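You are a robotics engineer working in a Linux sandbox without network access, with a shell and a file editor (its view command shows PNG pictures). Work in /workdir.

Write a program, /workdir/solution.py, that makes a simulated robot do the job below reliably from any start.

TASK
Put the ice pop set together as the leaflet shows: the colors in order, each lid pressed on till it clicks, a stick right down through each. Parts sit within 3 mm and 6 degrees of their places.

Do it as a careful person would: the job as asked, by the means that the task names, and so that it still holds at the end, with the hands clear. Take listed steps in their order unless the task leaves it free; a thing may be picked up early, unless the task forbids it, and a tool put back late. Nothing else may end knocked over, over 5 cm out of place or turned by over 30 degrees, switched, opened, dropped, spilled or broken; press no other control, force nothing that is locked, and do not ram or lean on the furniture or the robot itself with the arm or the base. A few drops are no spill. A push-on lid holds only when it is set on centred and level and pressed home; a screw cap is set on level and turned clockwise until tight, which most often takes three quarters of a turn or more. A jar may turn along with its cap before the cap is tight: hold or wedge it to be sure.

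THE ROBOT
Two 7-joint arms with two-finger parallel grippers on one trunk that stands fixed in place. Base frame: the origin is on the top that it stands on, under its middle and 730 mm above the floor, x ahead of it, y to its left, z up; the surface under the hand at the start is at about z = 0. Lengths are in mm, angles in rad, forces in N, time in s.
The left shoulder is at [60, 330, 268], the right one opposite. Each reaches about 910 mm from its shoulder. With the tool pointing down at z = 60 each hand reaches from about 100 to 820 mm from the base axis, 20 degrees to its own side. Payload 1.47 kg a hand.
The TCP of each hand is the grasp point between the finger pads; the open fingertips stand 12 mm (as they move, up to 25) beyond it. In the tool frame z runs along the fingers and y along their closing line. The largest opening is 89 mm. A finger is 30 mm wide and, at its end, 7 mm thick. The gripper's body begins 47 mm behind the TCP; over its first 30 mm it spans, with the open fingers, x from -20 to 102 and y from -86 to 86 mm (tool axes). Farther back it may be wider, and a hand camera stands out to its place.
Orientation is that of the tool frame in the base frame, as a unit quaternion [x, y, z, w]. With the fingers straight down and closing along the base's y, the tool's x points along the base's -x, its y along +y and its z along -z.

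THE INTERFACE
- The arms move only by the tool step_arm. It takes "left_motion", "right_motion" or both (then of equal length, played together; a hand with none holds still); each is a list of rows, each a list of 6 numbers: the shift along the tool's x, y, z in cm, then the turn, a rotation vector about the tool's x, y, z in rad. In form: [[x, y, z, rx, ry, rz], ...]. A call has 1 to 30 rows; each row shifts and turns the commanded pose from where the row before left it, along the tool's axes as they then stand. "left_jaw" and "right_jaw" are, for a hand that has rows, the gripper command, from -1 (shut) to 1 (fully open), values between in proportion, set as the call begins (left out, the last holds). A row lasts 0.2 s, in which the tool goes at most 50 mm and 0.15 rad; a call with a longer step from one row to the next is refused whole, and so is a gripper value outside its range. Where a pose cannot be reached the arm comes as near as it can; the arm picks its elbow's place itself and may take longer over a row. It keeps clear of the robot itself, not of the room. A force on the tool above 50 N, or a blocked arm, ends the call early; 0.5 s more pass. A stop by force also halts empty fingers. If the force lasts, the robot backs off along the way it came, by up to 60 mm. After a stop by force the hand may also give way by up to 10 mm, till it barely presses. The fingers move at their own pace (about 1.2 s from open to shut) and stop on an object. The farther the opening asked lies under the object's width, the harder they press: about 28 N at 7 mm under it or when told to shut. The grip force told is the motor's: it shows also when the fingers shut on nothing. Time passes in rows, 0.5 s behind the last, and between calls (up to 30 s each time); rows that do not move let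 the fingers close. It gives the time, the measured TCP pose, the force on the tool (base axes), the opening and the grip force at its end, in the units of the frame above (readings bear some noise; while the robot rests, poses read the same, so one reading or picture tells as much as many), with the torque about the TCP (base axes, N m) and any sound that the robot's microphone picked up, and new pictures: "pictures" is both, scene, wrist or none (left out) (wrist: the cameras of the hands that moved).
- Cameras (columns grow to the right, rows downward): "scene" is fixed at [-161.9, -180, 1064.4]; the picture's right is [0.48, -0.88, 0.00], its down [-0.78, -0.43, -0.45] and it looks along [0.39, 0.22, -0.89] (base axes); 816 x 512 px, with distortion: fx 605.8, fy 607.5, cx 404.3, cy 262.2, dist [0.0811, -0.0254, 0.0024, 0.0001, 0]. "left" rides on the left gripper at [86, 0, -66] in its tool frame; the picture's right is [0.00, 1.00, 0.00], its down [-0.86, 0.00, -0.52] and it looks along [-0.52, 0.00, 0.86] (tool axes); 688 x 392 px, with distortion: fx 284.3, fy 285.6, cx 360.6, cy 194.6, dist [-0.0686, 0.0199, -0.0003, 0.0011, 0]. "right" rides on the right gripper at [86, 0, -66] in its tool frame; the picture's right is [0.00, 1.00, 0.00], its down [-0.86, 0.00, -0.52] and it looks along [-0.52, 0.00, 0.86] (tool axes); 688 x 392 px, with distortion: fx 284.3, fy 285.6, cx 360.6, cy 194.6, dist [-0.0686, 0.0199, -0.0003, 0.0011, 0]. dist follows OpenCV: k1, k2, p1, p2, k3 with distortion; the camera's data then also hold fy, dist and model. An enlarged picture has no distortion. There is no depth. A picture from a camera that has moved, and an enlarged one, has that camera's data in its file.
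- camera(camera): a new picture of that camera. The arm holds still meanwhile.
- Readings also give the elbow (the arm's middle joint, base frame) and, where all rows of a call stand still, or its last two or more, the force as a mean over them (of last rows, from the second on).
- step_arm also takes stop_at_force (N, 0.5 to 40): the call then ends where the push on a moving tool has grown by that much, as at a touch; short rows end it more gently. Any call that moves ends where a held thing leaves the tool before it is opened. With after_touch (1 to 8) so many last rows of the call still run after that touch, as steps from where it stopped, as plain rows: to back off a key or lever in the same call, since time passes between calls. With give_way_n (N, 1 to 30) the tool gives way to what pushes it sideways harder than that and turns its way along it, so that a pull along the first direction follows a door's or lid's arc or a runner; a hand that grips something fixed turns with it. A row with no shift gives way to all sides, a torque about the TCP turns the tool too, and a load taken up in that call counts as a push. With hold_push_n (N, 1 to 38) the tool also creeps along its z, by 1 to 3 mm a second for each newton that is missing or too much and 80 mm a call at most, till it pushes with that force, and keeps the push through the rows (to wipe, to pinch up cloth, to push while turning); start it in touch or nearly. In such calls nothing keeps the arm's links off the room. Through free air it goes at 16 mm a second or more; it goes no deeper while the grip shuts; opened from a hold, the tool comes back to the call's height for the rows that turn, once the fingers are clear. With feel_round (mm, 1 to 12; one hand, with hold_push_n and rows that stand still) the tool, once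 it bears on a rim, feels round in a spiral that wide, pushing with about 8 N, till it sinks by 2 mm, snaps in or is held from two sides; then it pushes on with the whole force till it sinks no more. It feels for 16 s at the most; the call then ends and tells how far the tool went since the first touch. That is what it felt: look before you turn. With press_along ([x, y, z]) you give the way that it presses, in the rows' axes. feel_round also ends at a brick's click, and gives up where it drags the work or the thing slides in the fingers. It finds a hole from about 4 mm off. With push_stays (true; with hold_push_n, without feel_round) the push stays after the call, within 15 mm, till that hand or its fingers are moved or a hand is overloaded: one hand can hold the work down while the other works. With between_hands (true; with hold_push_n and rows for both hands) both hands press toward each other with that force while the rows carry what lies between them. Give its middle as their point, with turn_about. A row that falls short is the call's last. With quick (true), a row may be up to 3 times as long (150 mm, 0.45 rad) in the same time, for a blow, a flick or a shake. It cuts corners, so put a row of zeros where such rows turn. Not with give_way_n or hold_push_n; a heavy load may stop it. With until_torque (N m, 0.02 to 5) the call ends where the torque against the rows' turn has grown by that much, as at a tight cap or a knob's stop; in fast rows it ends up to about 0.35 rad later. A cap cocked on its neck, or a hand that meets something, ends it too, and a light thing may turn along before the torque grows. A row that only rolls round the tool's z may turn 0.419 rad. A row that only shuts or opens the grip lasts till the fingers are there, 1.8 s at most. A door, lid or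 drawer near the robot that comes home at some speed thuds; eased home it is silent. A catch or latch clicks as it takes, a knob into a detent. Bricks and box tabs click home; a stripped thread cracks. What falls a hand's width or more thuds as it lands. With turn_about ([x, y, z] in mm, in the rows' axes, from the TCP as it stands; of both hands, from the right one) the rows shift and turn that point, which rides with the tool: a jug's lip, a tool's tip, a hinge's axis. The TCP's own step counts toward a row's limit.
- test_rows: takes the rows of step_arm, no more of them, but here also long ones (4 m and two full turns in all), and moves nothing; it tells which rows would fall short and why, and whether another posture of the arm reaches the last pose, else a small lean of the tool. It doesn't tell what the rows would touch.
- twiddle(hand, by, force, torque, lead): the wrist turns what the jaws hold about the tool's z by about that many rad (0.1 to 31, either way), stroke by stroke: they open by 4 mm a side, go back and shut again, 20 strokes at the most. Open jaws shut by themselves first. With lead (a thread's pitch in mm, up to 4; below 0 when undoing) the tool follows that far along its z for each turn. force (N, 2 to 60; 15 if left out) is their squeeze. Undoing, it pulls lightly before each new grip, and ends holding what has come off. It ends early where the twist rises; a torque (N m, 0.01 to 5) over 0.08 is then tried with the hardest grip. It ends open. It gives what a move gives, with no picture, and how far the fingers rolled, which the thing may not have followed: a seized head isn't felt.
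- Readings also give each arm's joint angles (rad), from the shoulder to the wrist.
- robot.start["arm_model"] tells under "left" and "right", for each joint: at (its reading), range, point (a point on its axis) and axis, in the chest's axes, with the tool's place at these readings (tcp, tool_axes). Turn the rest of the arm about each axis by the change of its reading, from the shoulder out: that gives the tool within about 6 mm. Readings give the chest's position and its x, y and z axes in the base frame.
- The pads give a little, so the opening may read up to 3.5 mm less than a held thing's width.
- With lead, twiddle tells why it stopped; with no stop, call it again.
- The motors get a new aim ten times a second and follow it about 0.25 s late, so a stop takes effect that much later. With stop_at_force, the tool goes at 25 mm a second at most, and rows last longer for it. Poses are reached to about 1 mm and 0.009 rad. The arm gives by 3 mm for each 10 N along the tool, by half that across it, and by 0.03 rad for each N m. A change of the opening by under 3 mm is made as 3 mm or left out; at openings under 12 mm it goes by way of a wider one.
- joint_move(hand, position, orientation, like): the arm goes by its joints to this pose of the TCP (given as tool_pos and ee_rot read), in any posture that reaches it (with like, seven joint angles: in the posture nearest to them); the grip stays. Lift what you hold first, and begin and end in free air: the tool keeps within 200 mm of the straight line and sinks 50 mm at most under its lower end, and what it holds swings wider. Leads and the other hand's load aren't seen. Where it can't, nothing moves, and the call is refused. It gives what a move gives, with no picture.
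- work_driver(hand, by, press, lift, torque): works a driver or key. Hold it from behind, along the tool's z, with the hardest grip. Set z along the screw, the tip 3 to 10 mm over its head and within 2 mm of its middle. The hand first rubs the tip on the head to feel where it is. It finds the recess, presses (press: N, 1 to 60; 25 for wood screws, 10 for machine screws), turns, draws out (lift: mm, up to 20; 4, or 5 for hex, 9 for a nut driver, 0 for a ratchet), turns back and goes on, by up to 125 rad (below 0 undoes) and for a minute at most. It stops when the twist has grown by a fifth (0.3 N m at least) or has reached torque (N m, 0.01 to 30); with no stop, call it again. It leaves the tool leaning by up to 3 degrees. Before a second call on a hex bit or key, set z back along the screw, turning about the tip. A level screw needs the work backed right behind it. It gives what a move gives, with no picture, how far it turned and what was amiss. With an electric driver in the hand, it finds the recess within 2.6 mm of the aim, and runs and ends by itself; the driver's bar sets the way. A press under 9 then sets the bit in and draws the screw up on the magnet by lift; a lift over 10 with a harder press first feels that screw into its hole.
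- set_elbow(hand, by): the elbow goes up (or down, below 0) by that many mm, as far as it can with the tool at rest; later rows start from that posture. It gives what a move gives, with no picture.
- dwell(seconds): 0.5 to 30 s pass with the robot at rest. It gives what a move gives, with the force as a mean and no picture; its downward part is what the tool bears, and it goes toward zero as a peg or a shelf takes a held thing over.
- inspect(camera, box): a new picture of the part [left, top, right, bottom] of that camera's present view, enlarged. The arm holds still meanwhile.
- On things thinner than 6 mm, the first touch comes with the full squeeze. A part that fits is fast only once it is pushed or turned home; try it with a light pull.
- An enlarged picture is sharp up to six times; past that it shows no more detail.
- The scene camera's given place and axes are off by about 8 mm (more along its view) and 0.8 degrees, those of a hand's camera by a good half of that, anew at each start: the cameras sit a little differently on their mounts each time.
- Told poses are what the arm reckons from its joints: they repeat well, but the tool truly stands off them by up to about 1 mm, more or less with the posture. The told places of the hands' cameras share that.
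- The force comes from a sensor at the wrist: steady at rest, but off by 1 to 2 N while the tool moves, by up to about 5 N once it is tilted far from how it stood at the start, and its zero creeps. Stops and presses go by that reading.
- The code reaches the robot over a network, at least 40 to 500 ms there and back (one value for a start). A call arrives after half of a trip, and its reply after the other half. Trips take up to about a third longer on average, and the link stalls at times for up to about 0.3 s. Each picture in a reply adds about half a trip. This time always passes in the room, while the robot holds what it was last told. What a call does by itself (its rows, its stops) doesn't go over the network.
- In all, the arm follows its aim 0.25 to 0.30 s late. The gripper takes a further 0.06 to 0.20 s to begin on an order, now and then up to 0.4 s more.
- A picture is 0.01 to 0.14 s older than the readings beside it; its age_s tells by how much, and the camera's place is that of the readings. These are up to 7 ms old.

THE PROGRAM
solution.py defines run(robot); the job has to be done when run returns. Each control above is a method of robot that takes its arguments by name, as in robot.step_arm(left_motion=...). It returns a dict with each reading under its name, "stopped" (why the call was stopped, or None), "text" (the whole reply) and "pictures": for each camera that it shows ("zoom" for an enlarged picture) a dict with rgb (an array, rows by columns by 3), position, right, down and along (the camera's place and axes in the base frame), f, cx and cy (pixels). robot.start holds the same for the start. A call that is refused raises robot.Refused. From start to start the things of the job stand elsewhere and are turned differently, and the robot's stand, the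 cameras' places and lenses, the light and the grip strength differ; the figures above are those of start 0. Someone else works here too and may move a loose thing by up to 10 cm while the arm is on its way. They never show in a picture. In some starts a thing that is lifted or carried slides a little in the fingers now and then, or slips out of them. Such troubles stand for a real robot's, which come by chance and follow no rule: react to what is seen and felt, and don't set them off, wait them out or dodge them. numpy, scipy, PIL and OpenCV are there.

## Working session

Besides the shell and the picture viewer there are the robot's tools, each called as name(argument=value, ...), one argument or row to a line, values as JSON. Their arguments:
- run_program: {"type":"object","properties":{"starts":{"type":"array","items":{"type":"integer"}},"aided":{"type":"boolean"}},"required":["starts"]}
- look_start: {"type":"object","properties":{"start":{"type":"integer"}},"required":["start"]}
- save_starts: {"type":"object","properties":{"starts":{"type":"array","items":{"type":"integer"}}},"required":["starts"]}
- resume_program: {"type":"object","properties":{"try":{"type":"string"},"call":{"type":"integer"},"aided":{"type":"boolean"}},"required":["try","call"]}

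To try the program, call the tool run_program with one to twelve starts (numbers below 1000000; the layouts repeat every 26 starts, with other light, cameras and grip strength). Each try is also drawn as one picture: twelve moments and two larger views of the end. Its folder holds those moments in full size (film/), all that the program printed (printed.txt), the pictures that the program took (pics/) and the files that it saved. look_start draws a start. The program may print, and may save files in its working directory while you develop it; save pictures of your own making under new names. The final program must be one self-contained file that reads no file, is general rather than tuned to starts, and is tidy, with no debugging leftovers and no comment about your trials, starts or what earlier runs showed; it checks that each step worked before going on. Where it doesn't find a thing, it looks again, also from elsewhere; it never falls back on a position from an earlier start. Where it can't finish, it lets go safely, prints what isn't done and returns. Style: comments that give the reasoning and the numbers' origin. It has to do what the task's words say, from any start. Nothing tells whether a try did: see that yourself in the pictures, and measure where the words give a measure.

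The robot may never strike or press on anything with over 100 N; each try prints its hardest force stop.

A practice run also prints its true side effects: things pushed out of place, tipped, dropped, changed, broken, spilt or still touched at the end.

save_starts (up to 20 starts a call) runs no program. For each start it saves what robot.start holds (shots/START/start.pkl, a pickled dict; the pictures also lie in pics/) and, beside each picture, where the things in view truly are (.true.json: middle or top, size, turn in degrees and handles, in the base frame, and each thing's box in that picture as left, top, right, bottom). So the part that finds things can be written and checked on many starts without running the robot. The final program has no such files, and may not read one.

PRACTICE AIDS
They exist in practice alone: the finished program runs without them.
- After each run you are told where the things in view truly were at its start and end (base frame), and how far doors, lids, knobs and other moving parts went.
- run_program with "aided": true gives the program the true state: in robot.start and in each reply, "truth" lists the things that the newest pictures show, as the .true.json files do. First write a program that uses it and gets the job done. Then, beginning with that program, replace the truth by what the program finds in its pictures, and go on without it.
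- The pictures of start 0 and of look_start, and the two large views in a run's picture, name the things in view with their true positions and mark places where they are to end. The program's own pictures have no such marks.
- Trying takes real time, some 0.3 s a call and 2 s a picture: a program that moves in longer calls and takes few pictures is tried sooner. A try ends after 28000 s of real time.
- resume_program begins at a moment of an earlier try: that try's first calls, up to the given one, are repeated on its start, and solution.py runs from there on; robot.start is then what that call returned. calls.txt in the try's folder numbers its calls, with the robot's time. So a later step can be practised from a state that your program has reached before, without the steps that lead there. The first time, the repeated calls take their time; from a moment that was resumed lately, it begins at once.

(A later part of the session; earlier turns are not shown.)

View /workdir/runs/051_start95/film.png

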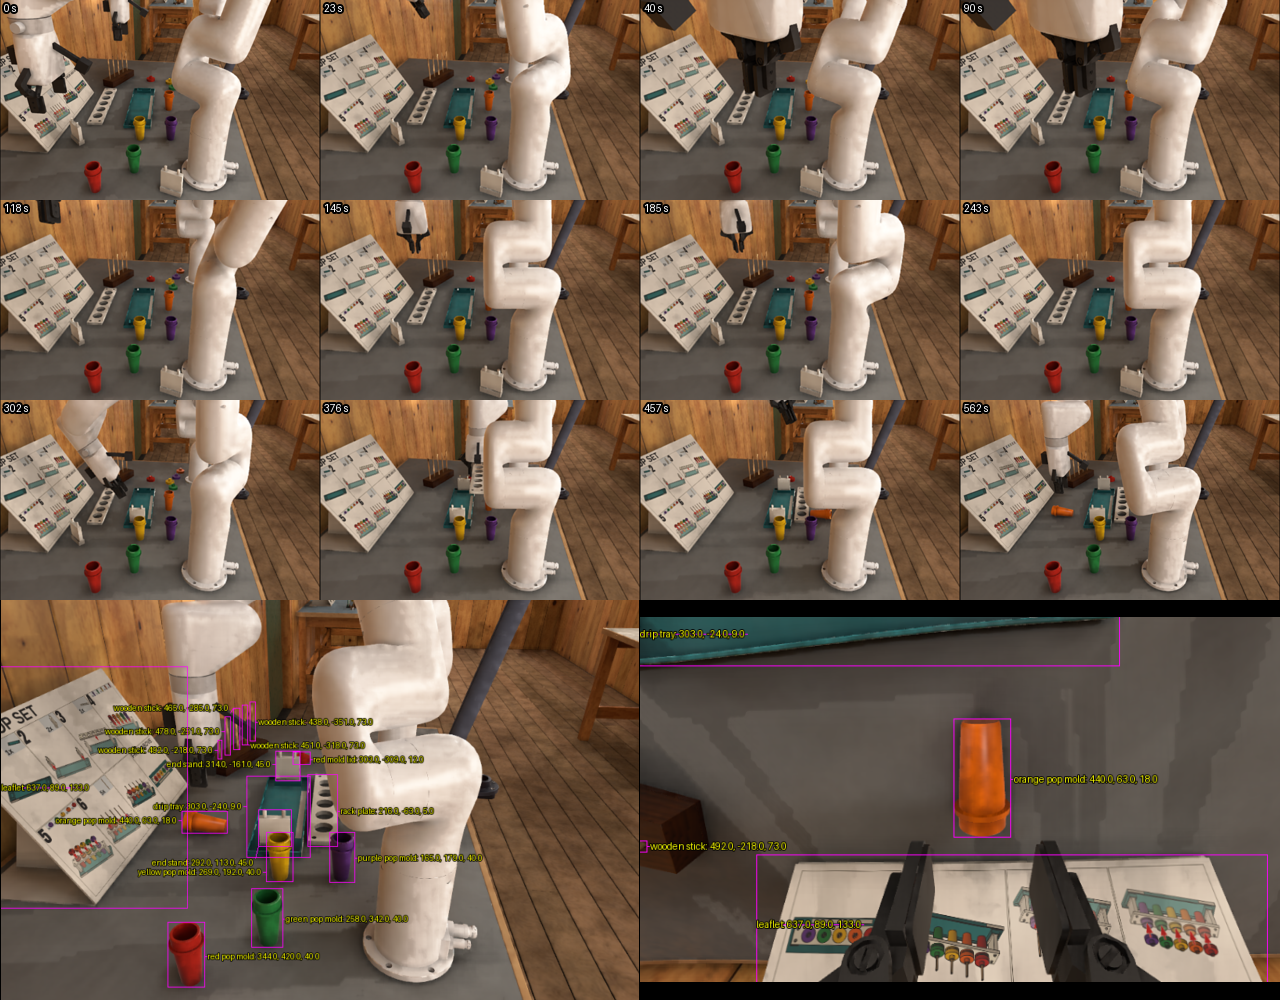

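```bash
cd /workdir; cat src/a_geometry.py
```

```text
"""Puts the ice pop set together: stands, rack plate, molds, lids, sticks, as on the leaflet.

Everything is found by fitting models of the parts to the hand cameras' pictures. The two arms
disagree by a millimetre or more, so the hand that carries a part also measures its seat.
Lengths are in mm, angles in degrees (joint angles in rad), poses are 4 x 4 matrices.
"""
import collections
import contextlib
import copy
import functools
import itertools

import cv2
import numpy as np
from scipy import ndimage
from scipy.sparse.csgraph import dijkstra
from scipy.spatial.transform import Rotation

HANDS = ("left", "right")
UP = np.array([0.0, 0.0, 1.0])


class Trouble(Exception):
    """A step did not work; the message says which."""


class Blocked(Trouble):
    """An arm did not get where it was sent."""


class Refusal(Blocked):
    """The robot would not take a call; nothing has moved."""


class Misfit(Trouble):
    """A part, still in the hand, did not go home."""


class Missing(Trouble):
    """A thing is not where it was last seen."""

    def __init__(self, thing, how="is not where it was"):
        super().__init__(f"the {thing.name} {how}")
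        self.thing = thing


class Dropped(Missing):
    """A part has left the hand."""


# ---------------------------------------------------------------------------------------------
# Frames
# ---------------------------------------------------------------------------------------------

def frame(at=(0, 0, 0), yaw=0.0, pitch=0.0, roll=0.0):
    pose = np.eye(4)
    pose[:3, :3] = Rotation.from_euler("ZYX", [yaw, pitch, roll], degrees=True).as_matrix()
    pose[:3, 3] = at
    return pose


def screw(step):
    """The pose of six numbers: a shift and a rotation vector."""
    pose = np.eye(4)
    pose[:3, :3] = Rotation.from_rotvec(step[3:], degrees=True).as_matrix()
    pose[:3, 3] = step[:3]
    return pose


def inverse(pose):
    return np.linalg.inv(pose)


def carry(pose, points):
    return np.asarray(points, float) @ pose[:3, :3].T + pose[:3, 3]


def shifted(pose, by):
    return frame(by) @ pose


def yaw_of(pose):
    """Where the pose heads. Its y tells that, for y stays level when a part tips over."""
    return np.degrees(np.arctan2(-pose[0, 1], pose[1, 1]))


def lean_of(pose):
    """The angle between the pose's z and straight up."""
    return np.degrees(np.arccos(np.clip(pose[2, 2], -1, 1)))


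def distance(a, b):
    return np.linalg.norm(a[:3, 3] - b[:3, 3])


def angle_between(a, b):
    return np.degrees(Rotation.from_matrix(a[:3, :3].T @ b[:3, :3]).magnitude())


def wrapped(angle, period=360.0):
    return (angle + period / 2) % period - period / 2


def unit(vectors):
    return vectors / np.maximum(np.linalg.norm(vectors, axis=-1, keepdims=True), 1e-9)


def grid(*axes):
    return np.array(list(itertools.product(*axes)), float)


def tool_down(at, yaw=0.0, tilt=0.0):
    """Fingers down. At yaw 0 the camera is on the -x side; at tilt 31 it looks straight down."""
    return frame(at, yaw, 180.0 + tilt)


# ---------------------------------------------------------------------------------------------
# Shapes: unions of convex pieces, for outlines in pictures and for clearance
# ---------------------------------------------------------------------------------------------

class Piece:
    """A convex piece: its corners, and what encloses it: a box of these half sizes, grown
    sideways by radius and then to all sides by padding."""

    def __init__(self, corners, middle, half, radius=0.0, padding=0.0):
        self.corners = np.array(corners, float)
        self.middle = np.array(middle, float)
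        self.size = np.array([*half, radius, padding], float)


def box(x, y, z):
    spans = np.array([x, y, z], float)
    return Piece(grid(*spans), spans.mean(1), abs(np.diff(spans))[:, 0] / 2)


def ring(radius, z, centre=(0, 0), count=40):
    turn = np.arange(count) * 2 * np.pi / count
    return np.c_[centre[0] + radius * np.cos(turn), centre[1] + radius * np.sin(turn),
                 np.full(count, float(z))]


def lathe(*profile, centre=(0, 0)):
    """A turned piece from a convex profile of (radius, z)."""
    radii, heights = np.array(profile, float).T
    return Piece(np.vstack([ring(r, z, centre) for r, z in profile]),
                 (*centre, (heights.min() + heights.max()) / 2),
                 (0, 0, np.ptp(heights) / 2), radii.max())


def outline(x, y, z):
    """A level rectangle, counter-clockwise from above."""
    return np.array([[x[0], y[0], z], [x[1], y[0], z], [x[1], y[1], z], [x[0], y[1], z]], float)


class Shape:
    """pieces make the silhouette; marks are (paint, loop): level loops of edges inside it,
    with that paint to their left as seen from above; holes are loops that one sees through.
    The paint "any" stands for a change of colour either way."""

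    def __init__(self, pieces, marks=(), holes=(), period=0.0, silhouette="own", blind=None, lit=None,
                 solid=None):
        self.pieces, self.marks, self.holes = pieces, marks, holes
        self.solid = solid or pieces    # what is in the way, where that is less than the pieces
        self.period = period            # it looks the same after this turn; 0 if it is round
        self.silhouette = silhouette    # the paint within the silhouette; None if it is of no use
        self.blind = blind              # tells which edge points cannot be trusted
        self.lit = lit                  # the part of it that shows its paint even in the shade
        self.corners = np.vstack([piece.corners for piece in pieces])
        self.low, self.high = self.corners.min(0), self.corners.max(0)
        self.middle = (self.low + self.high) / 2
        self.radius = np.linalg.norm(self.corners - self.middle, axis=1).max()

    def bottom(self, pose):
        return carry(pose, self.corners)[:, 2].min()

    def top(self, pose):
        return carry(pose, self.corners)[:, 2].max()

    def lying(self, lean):
        """Its pose on the table, with its middle over the origin, when it leans so toward +x."""
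        pose = frame(pitch=lean)
        return shifted(pose, -np.r_[carry(pose, self.middle)[:2], self.bottom(pose)])


class Thing:
    """A part or a piece of the room."""

    def __init__(self, name, shape, paint=None, pose=None):
        self.name, self.shape, self.paint, self.pose = name, shape, paint, pose
        self.grip = None        # its pose in the tool while a hand holds it
        self.base = None        # the tray or block that it stands in
        self.offset = None      # its pose in that base, while the base is looked for
        self.former = None      # its pose before it was picked up or missed
        self.seated = False

    def at(self, pose):
        return Thing(self.name, self.shape, self.paint, pose)

    @property
    def middle(self):
        return carry(self.pose, self.shape.middle)


def capsule(start, end, radius):
    """A thing with round ends between two points."""
    length = np.linalg.norm(np.subtract(end, start))
    ball = [(radius * np.cos(a), radius * np.sin(a)) for a in np.radians([0, 40, 75])]
    corners = [ring(r, z, count=10) for r, h in ball for z in (-h, length + h)]
    corners += [ring(radius, z, count=10) for z in np.arange(60, length, 60)]
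    pose = frame(start)
    pose[:3, :3] = Rotation.align_vectors([np.subtract(end, start)], [UP])[0].as_matrix()
    piece = Piece(np.vstack(corners), (0, 0, length / 2), (0, 0, length / 2), padding=radius)
    return Thing("robot", Shape([piece]), pose=pose)


class Solids:
    """The prisms round the pieces of some things; tells how far points are from them."""

    def __init__(self, things):
        self.things = things
        pieces = [(thing.pose, piece) for thing in things for piece in thing.shape.solid]
        self.poses = np.array([pose for pose, _ in pieces]).reshape(-1, 4, 4)
        self.middles = np.array([carry(pose, piece.middle) for pose, piece in pieces]).reshape(-1, 3)
        self.sizes = np.array([piece.size for _, piece in pieces]).reshape(-1, 5)
        halves = self.sizes[:, :3] + self.sizes[:, 3:4] * (1, 1, 0) + self.sizes[:, 4:]
        self.extents = (abs(self.poses[:, :3, :3]) @ halves[..., None])[..., 0]

    def distance(self, points, within=60.0):
        """Distances beyond within are told as within; inside a prism they are below zero."""
        flat = points.reshape(-1, 3)
        nearest = np.full(len(flat), float(within))
        columns = np.ascontiguousarray(flat.T)
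        lows, highs = self.middles - self.extents - within, self.middles + self.extents + within
        for k in np.flatnonzero((lows < flat.max(0)).all(1) & (highs > flat.min(0)).all(1)):
            near = np.flatnonzero(((columns > lows[k, :, None]) & (columns < highs[k, :, None])).all(0))
            x, y, z = (abs((flat[near] - self.middles[k]) @ self.poses[k, :3, :3]) - self.sizes[k, :3]).T
            side = (np.hypot(np.maximum(x, 0), np.maximum(y, 0))
                    + np.minimum(np.maximum(x, y), 0) - self.sizes[k, 3])
            gap = (np.hypot(np.maximum(side, 0), np.maximum(z, 0))
                   + np.minimum(np.maximum(side, z), 0) - self.sizes[k, 4])
            nearest[near] = np.minimum(nearest[near], gap)
        return nearest.reshape(points.shape[:-1])

    def hide(self, points, eye, step=4.0, margin=1.5):
        """Whether the way from each point to the eye is blocked, or nearly so."""
        if not len(points):
            return np.zeros(0, bool)
        ways = eye - points
        lengths = np.linalg.norm(ways, axis=1)[:, None]
        along = np.minimum(np.arange(step + 1, lengths.max(), step), lengths - 20) / lengths
        return (self.distance(points[:, None] + along[..., None] * ways[:, None], margin + 2) < margin).any(1)


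# The parts' sizes come from enlarged pictures of them, taken from several sides. Each has its
# origin in the middle of its underside. The tray's white strip is on its -y side, so along its
# +x the colours follow as the leaflet's view from above shows them.
COLOURS = ("red", "orange", "yellow", "green", "purple")
PITCH = 50.0                    # between the molds
SOCKET_X, PEG_Y = 138.0, 17.0   # the stands' places in the tray, their pegs' places on them
TRAY_FLOOR, SOCKET_TOP = 4.0, 18.0
STAND_TOP, PEG_TOP = 68.0, 82.0
PLATE_TOP = 10.0
COLLAR_UNDERSIDE, COLLAR_TOP, MOLD_TOP = 62.0, 66.0, 80.0
LID_DECK, LID_TOP = 12.0, 24.0
STICK_LENGTH, STICK_PITCH = 135.0, 36.0
BLOCK_TOP, BLOCK_HOLE_FLOOR = 30.0, 5.0

STRIP = outline((-100, 100), (-45.5, -33.5), TRAY_FLOOR + 0.4)
STRIP_AND_LABELS = Shape([box((-160, 160), (-50, -33), (0, 12))])
SOCKETS = [box((x - 13.5, x + 13.5), (-31.5, 31.5), (TRAY_FLOOR, SOCKET_TOP)) for x in (-SOCKET_X, SOCKET_X)]
TRAY = Shape([box((-160, 160), (-50, 50), (0, 12))] + SOCKETS,
             marks=[("white", STRIP)], holes=[STRIP], period=360,
             solid=[box((-160, 160), (-50, 50), (0, TRAY_FLOOR))] + SOCKETS
             + [box((-160, 160), (side * 46, side * 50), (0, 12)) for side in (-1, 1)]
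             + [box((side * 156, side * 160), (-50, 50), (0, 12)) for side in (-1, 1)],
             # The rim may hide the strip's outer edge, and white labels cover the wall beside it.
             blind=lambda p: (p[:, 1] < -43) & (p[:, 2] < 11) & ((p[:, 2] > 1) | (abs(p[:, 0]) > 96)))
STAND = Shape([box((-10, 10), (-28, 28), (0, 16)), box((-6, 6), (-28, 28), (16, STAND_TOP))]
              + [lathe((3.5, STAND_TOP), (3.5, 80.8), (2.3, PEG_TOP), centre=(0, y))
                 for y in (-PEG_Y, PEG_Y)],
              # In the shade its white sides take the colour of whatever they face.
              marks=[("any", outline((-5.9, 5.9), (-27.9, 27.9), STAND_TOP)),
                     ("any", outline((-9.9, 9.9), (-27.9, 27.9), 16))]
              + [("any", ring(2.3, PEG_TOP, (0, y), 16)) for y in (-PEG_Y, PEG_Y)],
              period=180, silhouette="any", lit=Shape([box((-6, 6), (-28, 28), (STAND_TOP, STAND_TOP + 1))]))
PLATE_HOLES = ([ring(18.23, PLATE_TOP, (PITCH * i, 0))[::-1] for i in range(-2, 3)]
               + [ring(4.2, PLATE_TOP, (x, y), 16)[::-1]
                  for x in (-SOCKET_X, SOCKET_X) for y in (-PEG_Y, PEG_Y)])
PLATE = Shape([box((-150, 150), (-28, 28), (0, PLATE_TOP))],
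              marks=[("white", loop) for loop in
                     PLATE_HOLES + [outline((-150, 150), (-28.1, 28.1), PLATE_TOP)]],
              holes=PLATE_HOLES[:5], period=180, silhouette=None)
MOLD = Shape([lathe((13.2, 0), (18.15, COLLAR_UNDERSIDE)),
              lathe((21.5, COLLAR_UNDERSIDE), (21.5, COLLAR_TOP)),
              lathe((18.5, COLLAR_TOP), (18.5, 79), (17.5, MOLD_TOP))],
             marks=[("light", ring(14.95, MOLD_TOP)[::-1])])
LID = Shape([lathe((22.15, 0), (22.15, LID_DECK)), lathe((8, LID_DECK), (8, LID_TOP))],
            marks=[("light", ring(3.5, 22, count=20)[::-1])])
STICK = Shape([lathe((2.4, 0), (3, 0.6), (3, STICK_LENGTH - 0.6), (2.4, STICK_LENGTH))],
              silhouette="any")
BLOCK = Shape([box((-93, 93), (-30, 30), (0, BLOCK_TOP))], period=180)
# The leaflet lies on a wedge, 420 wide and 303 up its slope, which leans toward its frame's +x.
BOARD_LEAN = 30.0
BOARD = Shape([Piece([(x, y, z) for y in (-210, 210) for x, z in ((0, 0), (0, 303), (170, 98))],
                     (85, 0, 151.5), (85, 210, 151.5))], period=360, silhouette="any",
              lit=Shape([box((0, 1), (-210, 210), (0, 303))]))

# The leans at which a fallen part comes to rest on the table, as follows from its shape: a stand on
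# its foot and top, a mold on its base and collar, a lid on its deck and chimney; or upside down.
FALLEN = {STAND: [94.4], PLATE: [], MOLD: [82.4, 180], LID: [140, 180], STICK: [90]}


def restated(shape, pose, reverse=False):
    """The same place, told so that a round part's y is level. A stick or the plate is the same
    end for end; it is told with its z upward, or with reverse the other way round."""
    if shape in (STICK, PLATE) and (lean_of(pose) > 90) != reverse:
        pose = pose @ frame(2 * shape.middle, roll=180)
    if not shape.period and 3 < lean_of(pose) < 177:
        pose = frame(pose[:3, 3], np.degrees(np.arctan2(pose[1, 2], pose[0, 2])), lean_of(pose))
    return pose


def fingertip_reach(gap):
    """How far the fingertips stand beyond the TCP: they swing on links 55 mm long."""
    return np.sqrt(55.0 ** 2 - (gap / 2 - 9.0) ** 2) - 30.0


def finger_shape(gap):
    """Pads, their backs, knuckles and links, in the tool frame."""
    tip = fingertip_reach(gap)
    return Shape([box((-wide, wide), (side * (gap / 2 + inner), side * (gap / 2 + outer)),
                      (tip - start, tip - end))
                  for side in (-1, 1) for wide, inner, outer, start, end in
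                  ((15, 0, 7, 40, 0), (10, 5, 12, 45, 14), (13, 0, 17, 58, 39),
                   (13, -4, 32, 75, 53))])
```

```bash
cd /workdir; cat src/e_arms.py; cat src/f_robot.py
```

```text
# ---------------------------------------------------------------------------------------------
# The arms: kinematics, clearance and ways through the room
# ---------------------------------------------------------------------------------------------

JOINT_MARGIN = 0.06     # rad kept from each joint's ends, so that small corrections still fit
ROOM_MARGIN = 14.0      # what the arm's links keep from everything, over what the fingers keep
TRAVEL_MARGIN = 28.0    # on long moves, which the robot does not follow exactly

# The stand between the arms: the camera mast's bracket, its foot and its leaning pole.
MAST = [Thing("robot", Shape([box((-130, 74), (-29, 29), (55, 97)), lathe((50, 0), (50, 60))]),
              pose=np.eye(4)),
        capsule((5, 0, 95), (-270, 0, 950), 28)]
# An arm's foot, column and shoulder, and the plugs at its back.
COLUMN = Shape([lathe((64, 0), (64, 14)), lathe((50, 14), (50, 200)), lathe((85, 200), (85, 325)),
                box((-100, -40), (-32, 32), (10, 60))])
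# The robot keeps a hand out of this much of its own column, as test_rows tells, and about 30 mm
# from the other arm.
GUARD = Shape([lathe((70, 0), (70, 112), centre=(14, 0)), lathe((66, 112), (66, 330), centre=(6, 0)),
               COLUMN.pieces[-1]])
ARM_MARGIN = 30.0
KEEP_OUT = Shape(GUARD.pieces + [lathe((85 + ARM_MARGIN, 185), (85 + ARM_MARGIN, 345))])


def hand_balls(gap):
    """(x, y, z, radius) of balls that fill the hand, in the tool frame. All but the fingers
    are made larger than they are by part of the room's margin."""
    tip, half = fingertip_reach(gap), gap / 2
    balls = []
    for side in (-1, 1):
        balls += [(x, side * (half + 3.5), tip - back, 3.5)
                  for x in (-11.5, -4, 4, 11.5) for back in (3.5, 11, 19, 28)]
        balls += [(x, side * (half + 6), tip - back, 7) for x in (-6, 6) for back in (22, 34)]
        balls += [(0, side * (half + 6), tip - 48, 16), (0, side * (half + 16), tip - 64, 20),
                  (0, side * max(half + 16, 45), -66, 26), (0, side * 34, -88, 36)]
    balls += [(0, 0, -70, 26), (-18, 0, -108, 44), (0, 0, -150, 50), (0, 0, -195, 52),
              (86, 0, -67, 24), (72, 0, -98, 22), (50, 0, -128, 24)]
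    return np.array(balls, float)


def load_balls(shape, grip):
    """Balls that fill a held part, in the tool frame."""
    balls = []
    for piece in shape.pieces:
        half = piece.size[:3] + piece.size[3] * np.array([1, 1, 0])
        radius = max(half.min(), 8.0) if piece.size[3] == 0 else piece.size[3]
        spans = np.maximum(half - radius, 0)
        axes = [np.linspace(-span, span, 1 + int(np.ceil(2 * span / max(1.5 * radius, 15))))
                for span in spans]
        balls += [(*carry(grip, piece.middle + offset), radius) for offset in itertools.product(*axes)]
    return np.array(balls)


class Kinematics:
    """One arm's joints, for many postures at once."""

    # Balls that fill the arm, as the scene camera shows it: each lies that share of the way between
    # two points of the skeleton, that far out along the elbow's axis, and has that radius.
    BALLS = ((0, 1, 0.4, 0, 80), (0, 1, 0.7, 0, 55), (2, 3, 0, 0, 50), (2, 3, 0, 70, 50), (2, 3, 0.5, 80, 42),
             (2, 3, 1, 70, 48), (2, 3, 1, 0, 55), (3, 4, 0.33, 0, 60), (3, 4, 0.67, 0, 65), (4, 5, 0, 0, 62),
             (4, 5, 1, 0, 55))

    def __init__(self, start, hand):
        model = start["arm_model"][hand]
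        chest = frame(start["chest position"])
        chest[:3, :3] = np.array(start["chest axes"]).T
        self.zero = np.array(model["at"])
        self.low, self.high = np.array(model["range"]).T + [[JOINT_MARGIN], [-JOINT_MARGIN]]
        self.points = carry(chest, model["point"])
        self.axes = unit(np.array(model["axis"]) @ chest[:3, :3].T)
        tool = frame(model["tcp"])
        tool[:3, :3] = Rotation.from_matrix(np.array(model["tool_axes"]).T).as_matrix()
        self.tool = chest @ tool
        self.shoulder = self.points[0]
        foot = frame(self.shoulder - 268 * UP)
        self.column, self.guard, self.keep_out = (Thing("robot", shape, pose=foot)
                                                  for shape in (COLUMN, GUARD, KEEP_OUT))

    def forward(self, joints):
        """The tool's poses, and the joints' points and axes, for rows of joint angles."""
        joints = np.atleast_2d(joints)
        turn, shift = np.tile(np.eye(3), (len(joints), 1, 1)), np.zeros((len(joints), 3))
        points, axes = [], []
        for point, axis, angle in zip(self.points, self.axes, (joints - self.zero).T):
            points.append(turn @ point + shift)
            axes.append(turn @ axis)
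            cross = np.cross(np.eye(3), axis)
            turn = turn @ (np.eye(3) + np.sin(angle)[:, None, None] * cross
                           + (1 - np.cos(angle))[:, None, None] * (cross @ cross))
            shift = points[-1] - turn @ point
        poses = np.tile(np.eye(4), (len(joints), 1, 1))
        poses[:, :3, :3], poses[:, :3, 3] = turn, shift
        return poses @ self.tool, np.stack(points, 1), np.stack(axes, 1)

    def solve(self, targets):
        """Joint angles for tool poses, elbow up and in the arm's own upright plane, and whether
        each is reached within the joints' ranges."""
        targets = np.array(targets).reshape(-1, 4, 4)
        wrists = targets[:, :3, 3] - 247 * targets[:, :3, 2] - self.shoulder
        joints = np.tile([0, 0.1, 0, 1.8, 0, 1.2, 0], (len(targets), 1))
        joints[:, 0] = np.arctan2(wrists[:, 1], wrists[:, 0]) * np.sign(self.axes[0, 2])
        poses, _, axes = self.forward(joints)
        roll = poses[:, :3, :3].transpose(0, 2, 1) @ targets[:, :3, :3]
        joints[:, 6] = (np.arctan2(roll[:, 1, 0] - roll[:, 0, 1], roll[:, 0, 0] + roll[:, 1, 1])
                        * np.sign((axes[:, 6] * poses[:, :3, 2]).sum(1)))
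        free = [0, 1, 3, 4, 5, 6]
        busy = np.arange(len(targets))
        for _ in range(25):
            poses, points, axes = self.forward(joints[busy])
            error = np.c_[(targets[busy, :3, 3] - poses[:, :3, 3]) / 300,
                          np.cross(poses[:, :3, :3], targets[busy, :3, :3], axis=1).sum(2) / 2]
            slope = np.concatenate([np.cross(axes, poses[:, None, :3, 3] - points) / 300, axes], 2)[:, free]
            step = np.linalg.solve(slope @ slope.transpose(0, 2, 1) + 1e-3 * np.eye(6),
                                   slope @ error[..., None])[..., 0]
            joints[np.ix_(busy, free)] += step / np.maximum(abs(step).max(1, keepdims=True) / 0.4, 1)
            busy = busy[abs(error).max(1) > 5e-4]
            if not len(busy):
                break
        joints[:, [0, 6]] = wrapped(joints[:, [0, 6]], 2 * np.pi)
        reached = ((joints > self.low) & (joints < self.high)).all(1)
        reached &= joints[:, 3] > 0.55      # the elbow is not stretched out
        reached[busy] = False
        return joints, reached

    def skeleton(self, joints):
        """Tool poses, the line from the shoulder over the elbow to the flange, and the direction
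        in which the elbow's housing stands out."""
        poses, points, axes = self.forward(joints)
        away = unit(((points[:, 4] - points[:, 3]) * axes[:, 4]).sum(1, keepdims=True) * axes[:, 4])
        line = np.stack([points[:, 1], points[:, 2], points[:, 3], points[:, 4] - 250 * away,
                         points[:, 4], poses[:, :3, 3] - 235 * poses[:, :3, 2]], 1)
        return poses, line, -np.sign(self.axes[0, 2]) * axes[:, 3]

    def links(self, joints, keep_out=False):
        """The arm as things, or the space that the other arm has to leave to it. The last three
        are its wrist and hand."""
        (pose,), (line,), (out,) = self.skeleton(joints)
        body, camera, tcp = carry(pose, [(0, 0, -60), (86, 0, -67), (0, 0, 0)])
        links = [(line[0], line[1], 80), (line[2] + 35 * out, line[3] + 35 * out, 85), (line[3], line[4], 65),
                 (line[4], line[5], 62), (line[5], body, 75), (camera, tcp, 35)]
        return ([self.keep_out if keep_out else self.column]
                + [capsule(start, end, radius + keep_out * ARM_MARGIN / 2) for start, end, radius in links])


class Room:
    """What one arm has to keep clear of, with the hand open by gap and these balls as its load.
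    The hand also keeps above the level floor."""

    def __init__(self, kinematics, things, walls, gap, load=(), floor=0.0):
        self.kinematics, self.walls, self.floor = kinematics, walls, floor
        self.solids = Solids(things)
        self.column, self.guard = Solids([kinematics.column]), Solids([kinematics.guard])
        self.balls = np.vstack([hand_balls(gap), np.reshape(load, (-1, 4))])
        self.loaded = np.arange(len(self.balls)) >= len(hand_balls(gap))

    def clearance(self, joints, grasping=False):
        """The least distance in each posture. Grasping fingers may come close to what is below them."""
        kin = self.kinematics
        poses, line, out = kin.skeleton(joints)
        hand = self.balls[:, :3] @ poses[:, :3, :3].transpose(0, 2, 1) + poses[:, None, :3, 3]
        arm = np.stack([line[:, a] + share * (line[:, b] - line[:, a]) + aside * out
                        for a, b, share, aside, _ in kin.BALLS], 1)
        centres = np.concatenate([arm, hand], 1)
        radii = np.r_[[ball[4] + ROOM_MARGIN for ball in kin.BALLS], self.balls[:, 3]]
        gaps, tips = np.empty(centres.shape[:2]), grasping & (radii < 10)
        raised = centres + 3 * tips[:, None] * UP
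        for group in (radii > 30, radii <= 30):
            gaps[:, group] = self.solids.distance(raised[:, group], radii[group].max() + 40)
        gaps -= radii
        for normal, place in self.walls:
            gaps = np.minimum(gaps, place - ROOM_MARGIN - centres @ normal - radii)
        height = centres[..., 2] - radii
        height[:, len(kin.BALLS):] -= self.floor
        gaps = np.minimum(gaps, np.where(tips & (height > 0.5), np.inf, height))
        upper = line[:, 1:2] - line[:, :1]
        share = np.clip(((hand - line[:, :1]) * upper).sum(2) / (upper ** 2).sum(2), 0, 1)
        column = np.where(self.loaded, self.column.distance(hand, 100), self.guard.distance(hand, 100))
        own = np.minimum(np.linalg.norm(hand - line[:, :1] - share[..., None] * upper, axis=2) - 60, column)
        return np.minimum(np.minimum(gaps.min(1), (own - self.balls[:, 3]).min(1)), 40.0)

    def way(self, start, goal, margin, attempt):
        """Postures to pass on the way from start to goal, each reached from the last by turning
        the joints evenly; None if there is no such way. It is the shortest way through a net
        of postures above and around the two, whose links are tested as they are needed."""
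        kin = self.kinematics
        ends = self.clearance([start, goal])
        targets = []
        for pose in kin.forward([start, goal])[0]:
            outward = unit((pose[:3, 3] - kin.shoulder) * (1, 1, 0))
            targets += [shifted(pose, rise * UP + out * outward)
                        for rise in (0, 60, 130, 220) for out in (0, -70, 70) if rise or out]
        near, reached = kin.solve(targets)
        nodes = [start, goal, *near[reached]]
        # Between them the fingers point down, 220 to 400 mm out from the shoulder and 300 to 540 up.
        # Later attempts add postures drawn by lot, which also lead round the two ends.
        swings = np.linspace(start[0] + start[2], goal[0], 5)
        folds = ((-0.65, 2.3), (-0.25, 2.1), (-0.4, 1.85), (-0.55, 1.6))
        net = [(swing, *fold, roll) for swing, fold, roll in
               itertools.product(swings, folds, np.linspace(start[6], goal[6], 3))]
        lot = np.random.default_rng(attempt)
        net += list(lot.uniform((swings.min() - 0.6, -0.8, 1.4, min(start[6], goal[6]) - 0.5),
                                (swings.max() + 0.6, 0.1, 2.9, max(start[6], goal[6]) + 0.5),
                                (150 * bool(attempt), 4)))
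        nodes += [np.clip((swing, lift, 0, bend, 0, np.pi - lift - bend, roll), kin.low, kin.high)
                  for swing, lift, bend, roll in net]
        nodes = np.array(nodes)
        # Counting long links dearer than their length keeps the tests on those likely to be free.
        lengths = np.linalg.norm((nodes[:, None] - nodes) * (1, 1, 0.7, 0.8, 0.4, 0.4, 0.25), axis=2)
        lengths = lengths ** (1.7 if attempt else 1) + 0.25
        if attempt > 1:
            lengths[0, 1] = np.inf
        tight = 2 + np.flatnonzero(self.clearance(nodes[2:]) < min(margin, ends.min()))
        lengths[tight] = lengths[:, tight] = np.inf
        tested = set()
        for _ in range(700 if attempt else 150):
            costs, before = dijkstra(np.where(np.isfinite(lengths), lengths, 0), indices=0,
                                     return_predecessors=True)
            if not np.isfinite(costs[1]):
                return None
            chain = [1]
            while chain[0]:
                chain.insert(0, before[chain[0]])
            for a, b in zip(chain, chain[1:]):
                if (a, b) not in tested:
                    share = np.linspace(0, 1, 6 + int(abs(nodes[b] - nodes[a]).max() / 0.06))
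                    postures = nodes[a] + share[:, None] * (nodes[b] - nodes[a])
                    # Near its two ends the way may be as tight as they are.
                    places = kin.forward(np.vstack([start, goal, postures]))[0][:, :3, 3]
                    away = np.linalg.norm(places[2:, None] - places[:2], axis=2)
                    need = np.minimum((ends - 3 + 0.1 * away).min(1), margin)
                    if (self.clearance(postures) < need).any():
                        lengths[a, b] = np.inf
                        break
                    tested.add((a, b))
            else:
                return list(nodes[chain[1:]])
        return None


# ---------------------------------------------------------------------------------------------
# The robot in its room: moving and taking pictures
# ---------------------------------------------------------------------------------------------

WIDEST = 88.8           # the opening at a jaw command of 1
LOOKING_GAP = 10.0      # nearly shut fingers hide the least of the picture


class Arm:
    """One arm, as the latest readings tell it."""

    def __init__(self, hand, start, readings):
        self.hand, self.readings = hand, readings
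        self.kinematics = Kinematics(start, hand)
        self.mount = np.eye(4)      # the camera's true pose in its told one
        self.view = None            # its latest wide picture
        self.load = None
        self.parked = False

    @property
    def pose(self):
        pose = frame(self.readings[self.hand + "_tool_pos"])
        pose[:3, :3] = Rotation.from_quat(self.readings[self.hand + "_ee_rot"]).as_matrix()
        return pose

    @property
    def joints(self):
        return np.array(self.readings[self.hand + "_joint angles"], float)

    @property
    def gap(self):
        return self.readings[self.hand + "_finger_gap"]

    @property
    def force(self):
        return np.array(self.readings[self.hand + "_contact_force"], float)


def rows_through(poses, stride, swing=0.1):
    """step_arm's rows along straight lines through the poses, at most stride mm and swing rad a row."""
    rows = []
    for here, there in zip(poses, poses[1:]):
        change = inverse(here) @ there
        turn = Rotation.from_matrix(change[:3, :3]).as_rotvec()
        count = int(np.ceil(max(distance(here, there) / stride, np.linalg.norm(turn) / swing, 1e-6)))
        for k in range(count):
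            shift = Rotation.from_rotvec(turn * k / count).inv().apply(change[:3, 3]) / count
            rows.append([*(shift / 10).tolist(), *(turn / count).tolist()])
    return rows


class Workplace:
    """The robot, and what it knows of the things around it."""

    def __init__(self, robot):
        self.robot = robot
        self.readings = dict(robot.start)
        self.arms = [Arm(hand, robot.start, self.readings) for hand in HANDS]
        self.fixed = MAST + [arm.kinematics.column for arm in self.arms]
        self.things = []
        self.sides = []             # of the table
        self.floor = 0.0            # the hands keep above this level
        self.at_rest = True
        self.clicked = False        # whether a click has been heard since this was last cleared

    def call(self, control, **arguments):
        try:
            self.readings.update(getattr(self.robot, control)(**arguments))
        except self.robot.Refused as refusal:
            raise Refusal(f"{control} was refused: {refusal}") from refusal
        self.at_rest = control == "dwell"
        self.clicked |= any(sound in self.readings["text"] for sound in ("snap", "click"))
        for arm in self.arms:
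            part = arm.load
            if part:
                part.pose = arm.pose @ part.grip
                if arm.gap < 1.5 or "left the tool" in (self.readings["stopped"] or ""):
                    arm.load = None
                    raise Dropped(part, "slipped out of the hand")

    @property
    def walls(self):
        """A wall rises from the table's far edge, and the robot may stand at an angle to it. So
        each edge that faces within 70 degrees of straight ahead is taken for a wall."""
        return [(normal, place) for normal, place, _ in self.sides if normal[0] > 0.34]

    def other(self, arm):
        return self.arms[arm is self.arms[0]]

    def known(self, *but):
        return [thing for thing in self.things if thing.pose is not None and thing not in but]

    def links(self, arm):
        """What this arm's camera may see of the robot."""
        other = self.other(arm)
        return MAST + arm.kinematics.links(arm.joints)[:-3] + other.kinematics.links(other.joints)

    def room(self, arm, gap, but=(), load=(), floor=None):
        """The room for a plan; the other arm will make way, all but its column."""
        fixed = MAST + [self.other(arm).kinematics.keep_out]
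        return Room(arm.kinematics, self.known(arm.load, *but) + fixed, self.walls, gap, load,
                    self.floor if floor is None else floor)

    def reach(self, arm, poses):
        """Joint angles for the poses, and which are reached. A hand swings about 450 mm wide of
        its shoulder, so it cannot get past a wall that is closer than that."""
        kin = arm.kinematics
        joints, reached = kin.solve(poses)
        for normal, place in self.walls:
            if place - kin.shoulder @ normal < 450:
                facing = np.arctan2(normal[1], normal[0]) * np.sign(kin.axes[0, 2])
                reached &= (joints[:, 0] > facing) == (arm.joints[0] + arm.joints[2] > facing)
        return joints, reached

    # Moving ------------------------------------------------------------------------------------

    def glide(self, arm, *poses, stride=35.0, gap=None, pause=0, **options):
        """Short straight moves. They count from the measured pose, so they also take up what the
        arm lags behind its aim."""
        rows = rows_through([arm.pose, *poses], stride) + [[0.0] * 6] * pause
        if gap is not None:
            options[arm.hand + "_jaw"] = float(np.clip(2 * gap / WIDEST - 1, -1, 1))
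        arm.parked = False
        for first in range(0, len(rows), 30):
            self.call("step_arm", **{arm.hand + "_motion": rows[first:first + 30]}, **options)
            if self.readings["stopped"]:
                break
        self.at_rest = pause > 1
        return not self.readings["stopped"]

    def can_glide(self, arm, *poses):
        rows = rows_through([arm.pose, *poses], np.inf, np.inf)
        reply = self.robot.test_rows(**{arm.hand + "_motion": rows[:30]})
        note("test_rows", reply["text"][:150])
        return len(rows) <= 30 and "short: row" not in reply["text"]

    def set_jaws(self, arm, gap):
        parked = arm.parked
        self.glide(arm, gap=gap, pause=1)
        arm.parked = parked

    def travel(self, arm, pose):
        """A long move, by the joints, round everything that is known."""
        kin, other = arm.kinematics, self.other(arm)
        (goal,), (reached,) = kin.solve(pose)
        load = load_balls(arm.load.shape, arm.load.grip) if arm.load else ()
        obstacles = self.known(arm.load) + MAST + other.kinematics.links(other.joints, True)
        room = Room(kin, obstacles, self.walls, arm.gap, load, self.floor)
        arm.parked = False
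        for share, attempt in ((1, 0), (1, 1), (0.5, 0), (0.5, 2), (0.5, 3)) * reached.item():
            way = room.way(arm.joints, goal, share * TRAVEL_MARGIN, attempt)
            if not way:
                continue
            # joint_move keeps near the straight line, so wide swings go in pieces.
            stops = [like for a, b in zip([arm.joints] + way, way)
                     for like in np.linspace(a, b, 2 + int(abs(b - a)[:6].max() / 1.1))[1:]]
            if all(self.turn_joints(arm, *stop) for stop in zip([*kin.forward(stops)[0][:-1], pose], stops)):
                return
        raise Blocked(f"the {arm.hand} arm finds no way to {np.round(pose[:3, 3])}")

    def turn_joints(self, arm, pose, like):
        """Tells whether it got there. Close to the robot itself joint_move refuses; rows may
        still take the same way."""
        try:
            self.call("joint_move", hand=arm.hand, position=pose[:3, 3].tolist(), like=like.tolist(),
                      orientation=Rotation.from_matrix(pose[:3, :3]).as_quat().tolist())
        except Refusal:
            postures = np.linspace(arm.joints, like, 3 + int(abs(like - arm.joints).max() / 0.15))
            poses = [*arm.kinematics.forward(postures[1:-1])[0], pose]
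            if not self.can_glide(arm, *poses):
                return False
            self.glide(arm, *poses, stride=25.0, pause=2)
        if self.readings["stopped"]:
            raise Blocked(f"the {arm.hand} arm was stopped: {self.readings['stopped']}")
        return distance(arm.pose, pose) < 10 and abs(arm.joints - like).max() < 0.7

    def park(self, arm, postures=None):
        """Swings the arm away from the work, and clear of these postures of the other arm."""
        kin, other = arm.kinematics, self.other(arm)
        postures = [other.joints] if postures is None else postures

        def spare(things):
            return Room(other.kinematics, things, [], WIDEST / 2).clearance(postures, True).min()

        if arm.parked and spare(kin.links(arm.joints, True)) > spare([kin.keep_out]) - 5:
            return
        side = np.sign(kin.shoulder[1])
        poses, joints = self.stations(arm, [
            tool_down(carry(frame(kin.shoulder * (1, 1, 0), bearing), (radius, 0, z)), bearing + 180)
            for bearing in side * np.arange(-140, 161, 20)
            for radius, z in ((220, 540), (300, 400), (370, 400), (440, 400), (320, 560))])
        if len(poses):
            places = poses[:, :3, 3]
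            # Far from the work and the other arm, but not stretched out over the table's edge.
            costs = (-np.minimum(np.linalg.norm(places[:, :2] - (300, -150 * side), axis=1), 750) / 30
                     + np.linalg.norm(places[:, :2] - kin.shoulder[:2], axis=1) / 50
                     + abs(joints - arm.joints)[:, :4].sum(1)
                     - [spare(kin.links(each, True)) for each in joints])
            for k in costs.argsort()[:3]:
                try:
                    self.travel(arm, poses[k])
                except Blocked:
                    continue
                arm.parked = True
                return
        raise Blocked(f"there is no place to park the {arm.hand} arm")

    def go(self, arm, pose, postures=None):
        """Travels there once the other arm has made way for that, or for these postures."""
        self.park(self.other(arm), arm.kinematics.solve(pose)[0] if postures is None else postures)
        self.travel(arm, pose)

    # Looking -----------------------------------------------------------------------------------

    def settle(self):
        """A picture is older than its camera's told place, so the arm has to be still."""
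        if not self.at_rest:
            self.call("dwell", seconds=0.5)

    def look(self, arm):
        self.settle()
        picture = self.robot.camera(camera=arm.hand)["pictures"][arm.hand]
        arm.view = View(picture, arm.mount, arm.gap, robot=self.links(arm), arm=arm)
        return arm.view

    def zoom(self, arm, points, margin):
        """An enlarged picture of these points and margin mm around them; None if out of view."""
        self.settle()
        wide = arm.view.from_tool(arm.pose)
        wide.remount(arm.mount)
        pixels = wide.project(points)
        border = margin * wide.scale_at(points.mean(0)) + 5
        size = np.array([wide.width, wide.height])
        low, high = np.clip([pixels.min(0) - border, pixels.max(0) + border], 0, size - 1)
        if (high - low < 12).any():
            return None
        # The enlarged picture has the wide one's shape; more than six times shows nothing new.
        half = size * np.clip(((high - low) / size).max(), 1 / 6, 1) / 2
        middle = np.clip((low + high) / 2, half, size - half)
        window = [int(v) for v in (*np.ceil(middle - half), *np.floor(middle + half))]
        picture = self.robot.inspect(camera=arm.hand, box=window)["pictures"]["zoom"]
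        return View(picture, arm.mount, arm.gap, arm.view.gray, self.links(arm), arm)

    def stations(self, arm, poses):
        """Those of the poses that the empty hand can go to with room to spare, and their joints."""
        joints, reached = self.reach(arm, poses)
        if reached.any():
            reached[reached] = self.room(arm, arm.gap).clearance(joints[reached]) > TRAVEL_MARGIN
        return np.array(poses)[reached], joints[reached]
```

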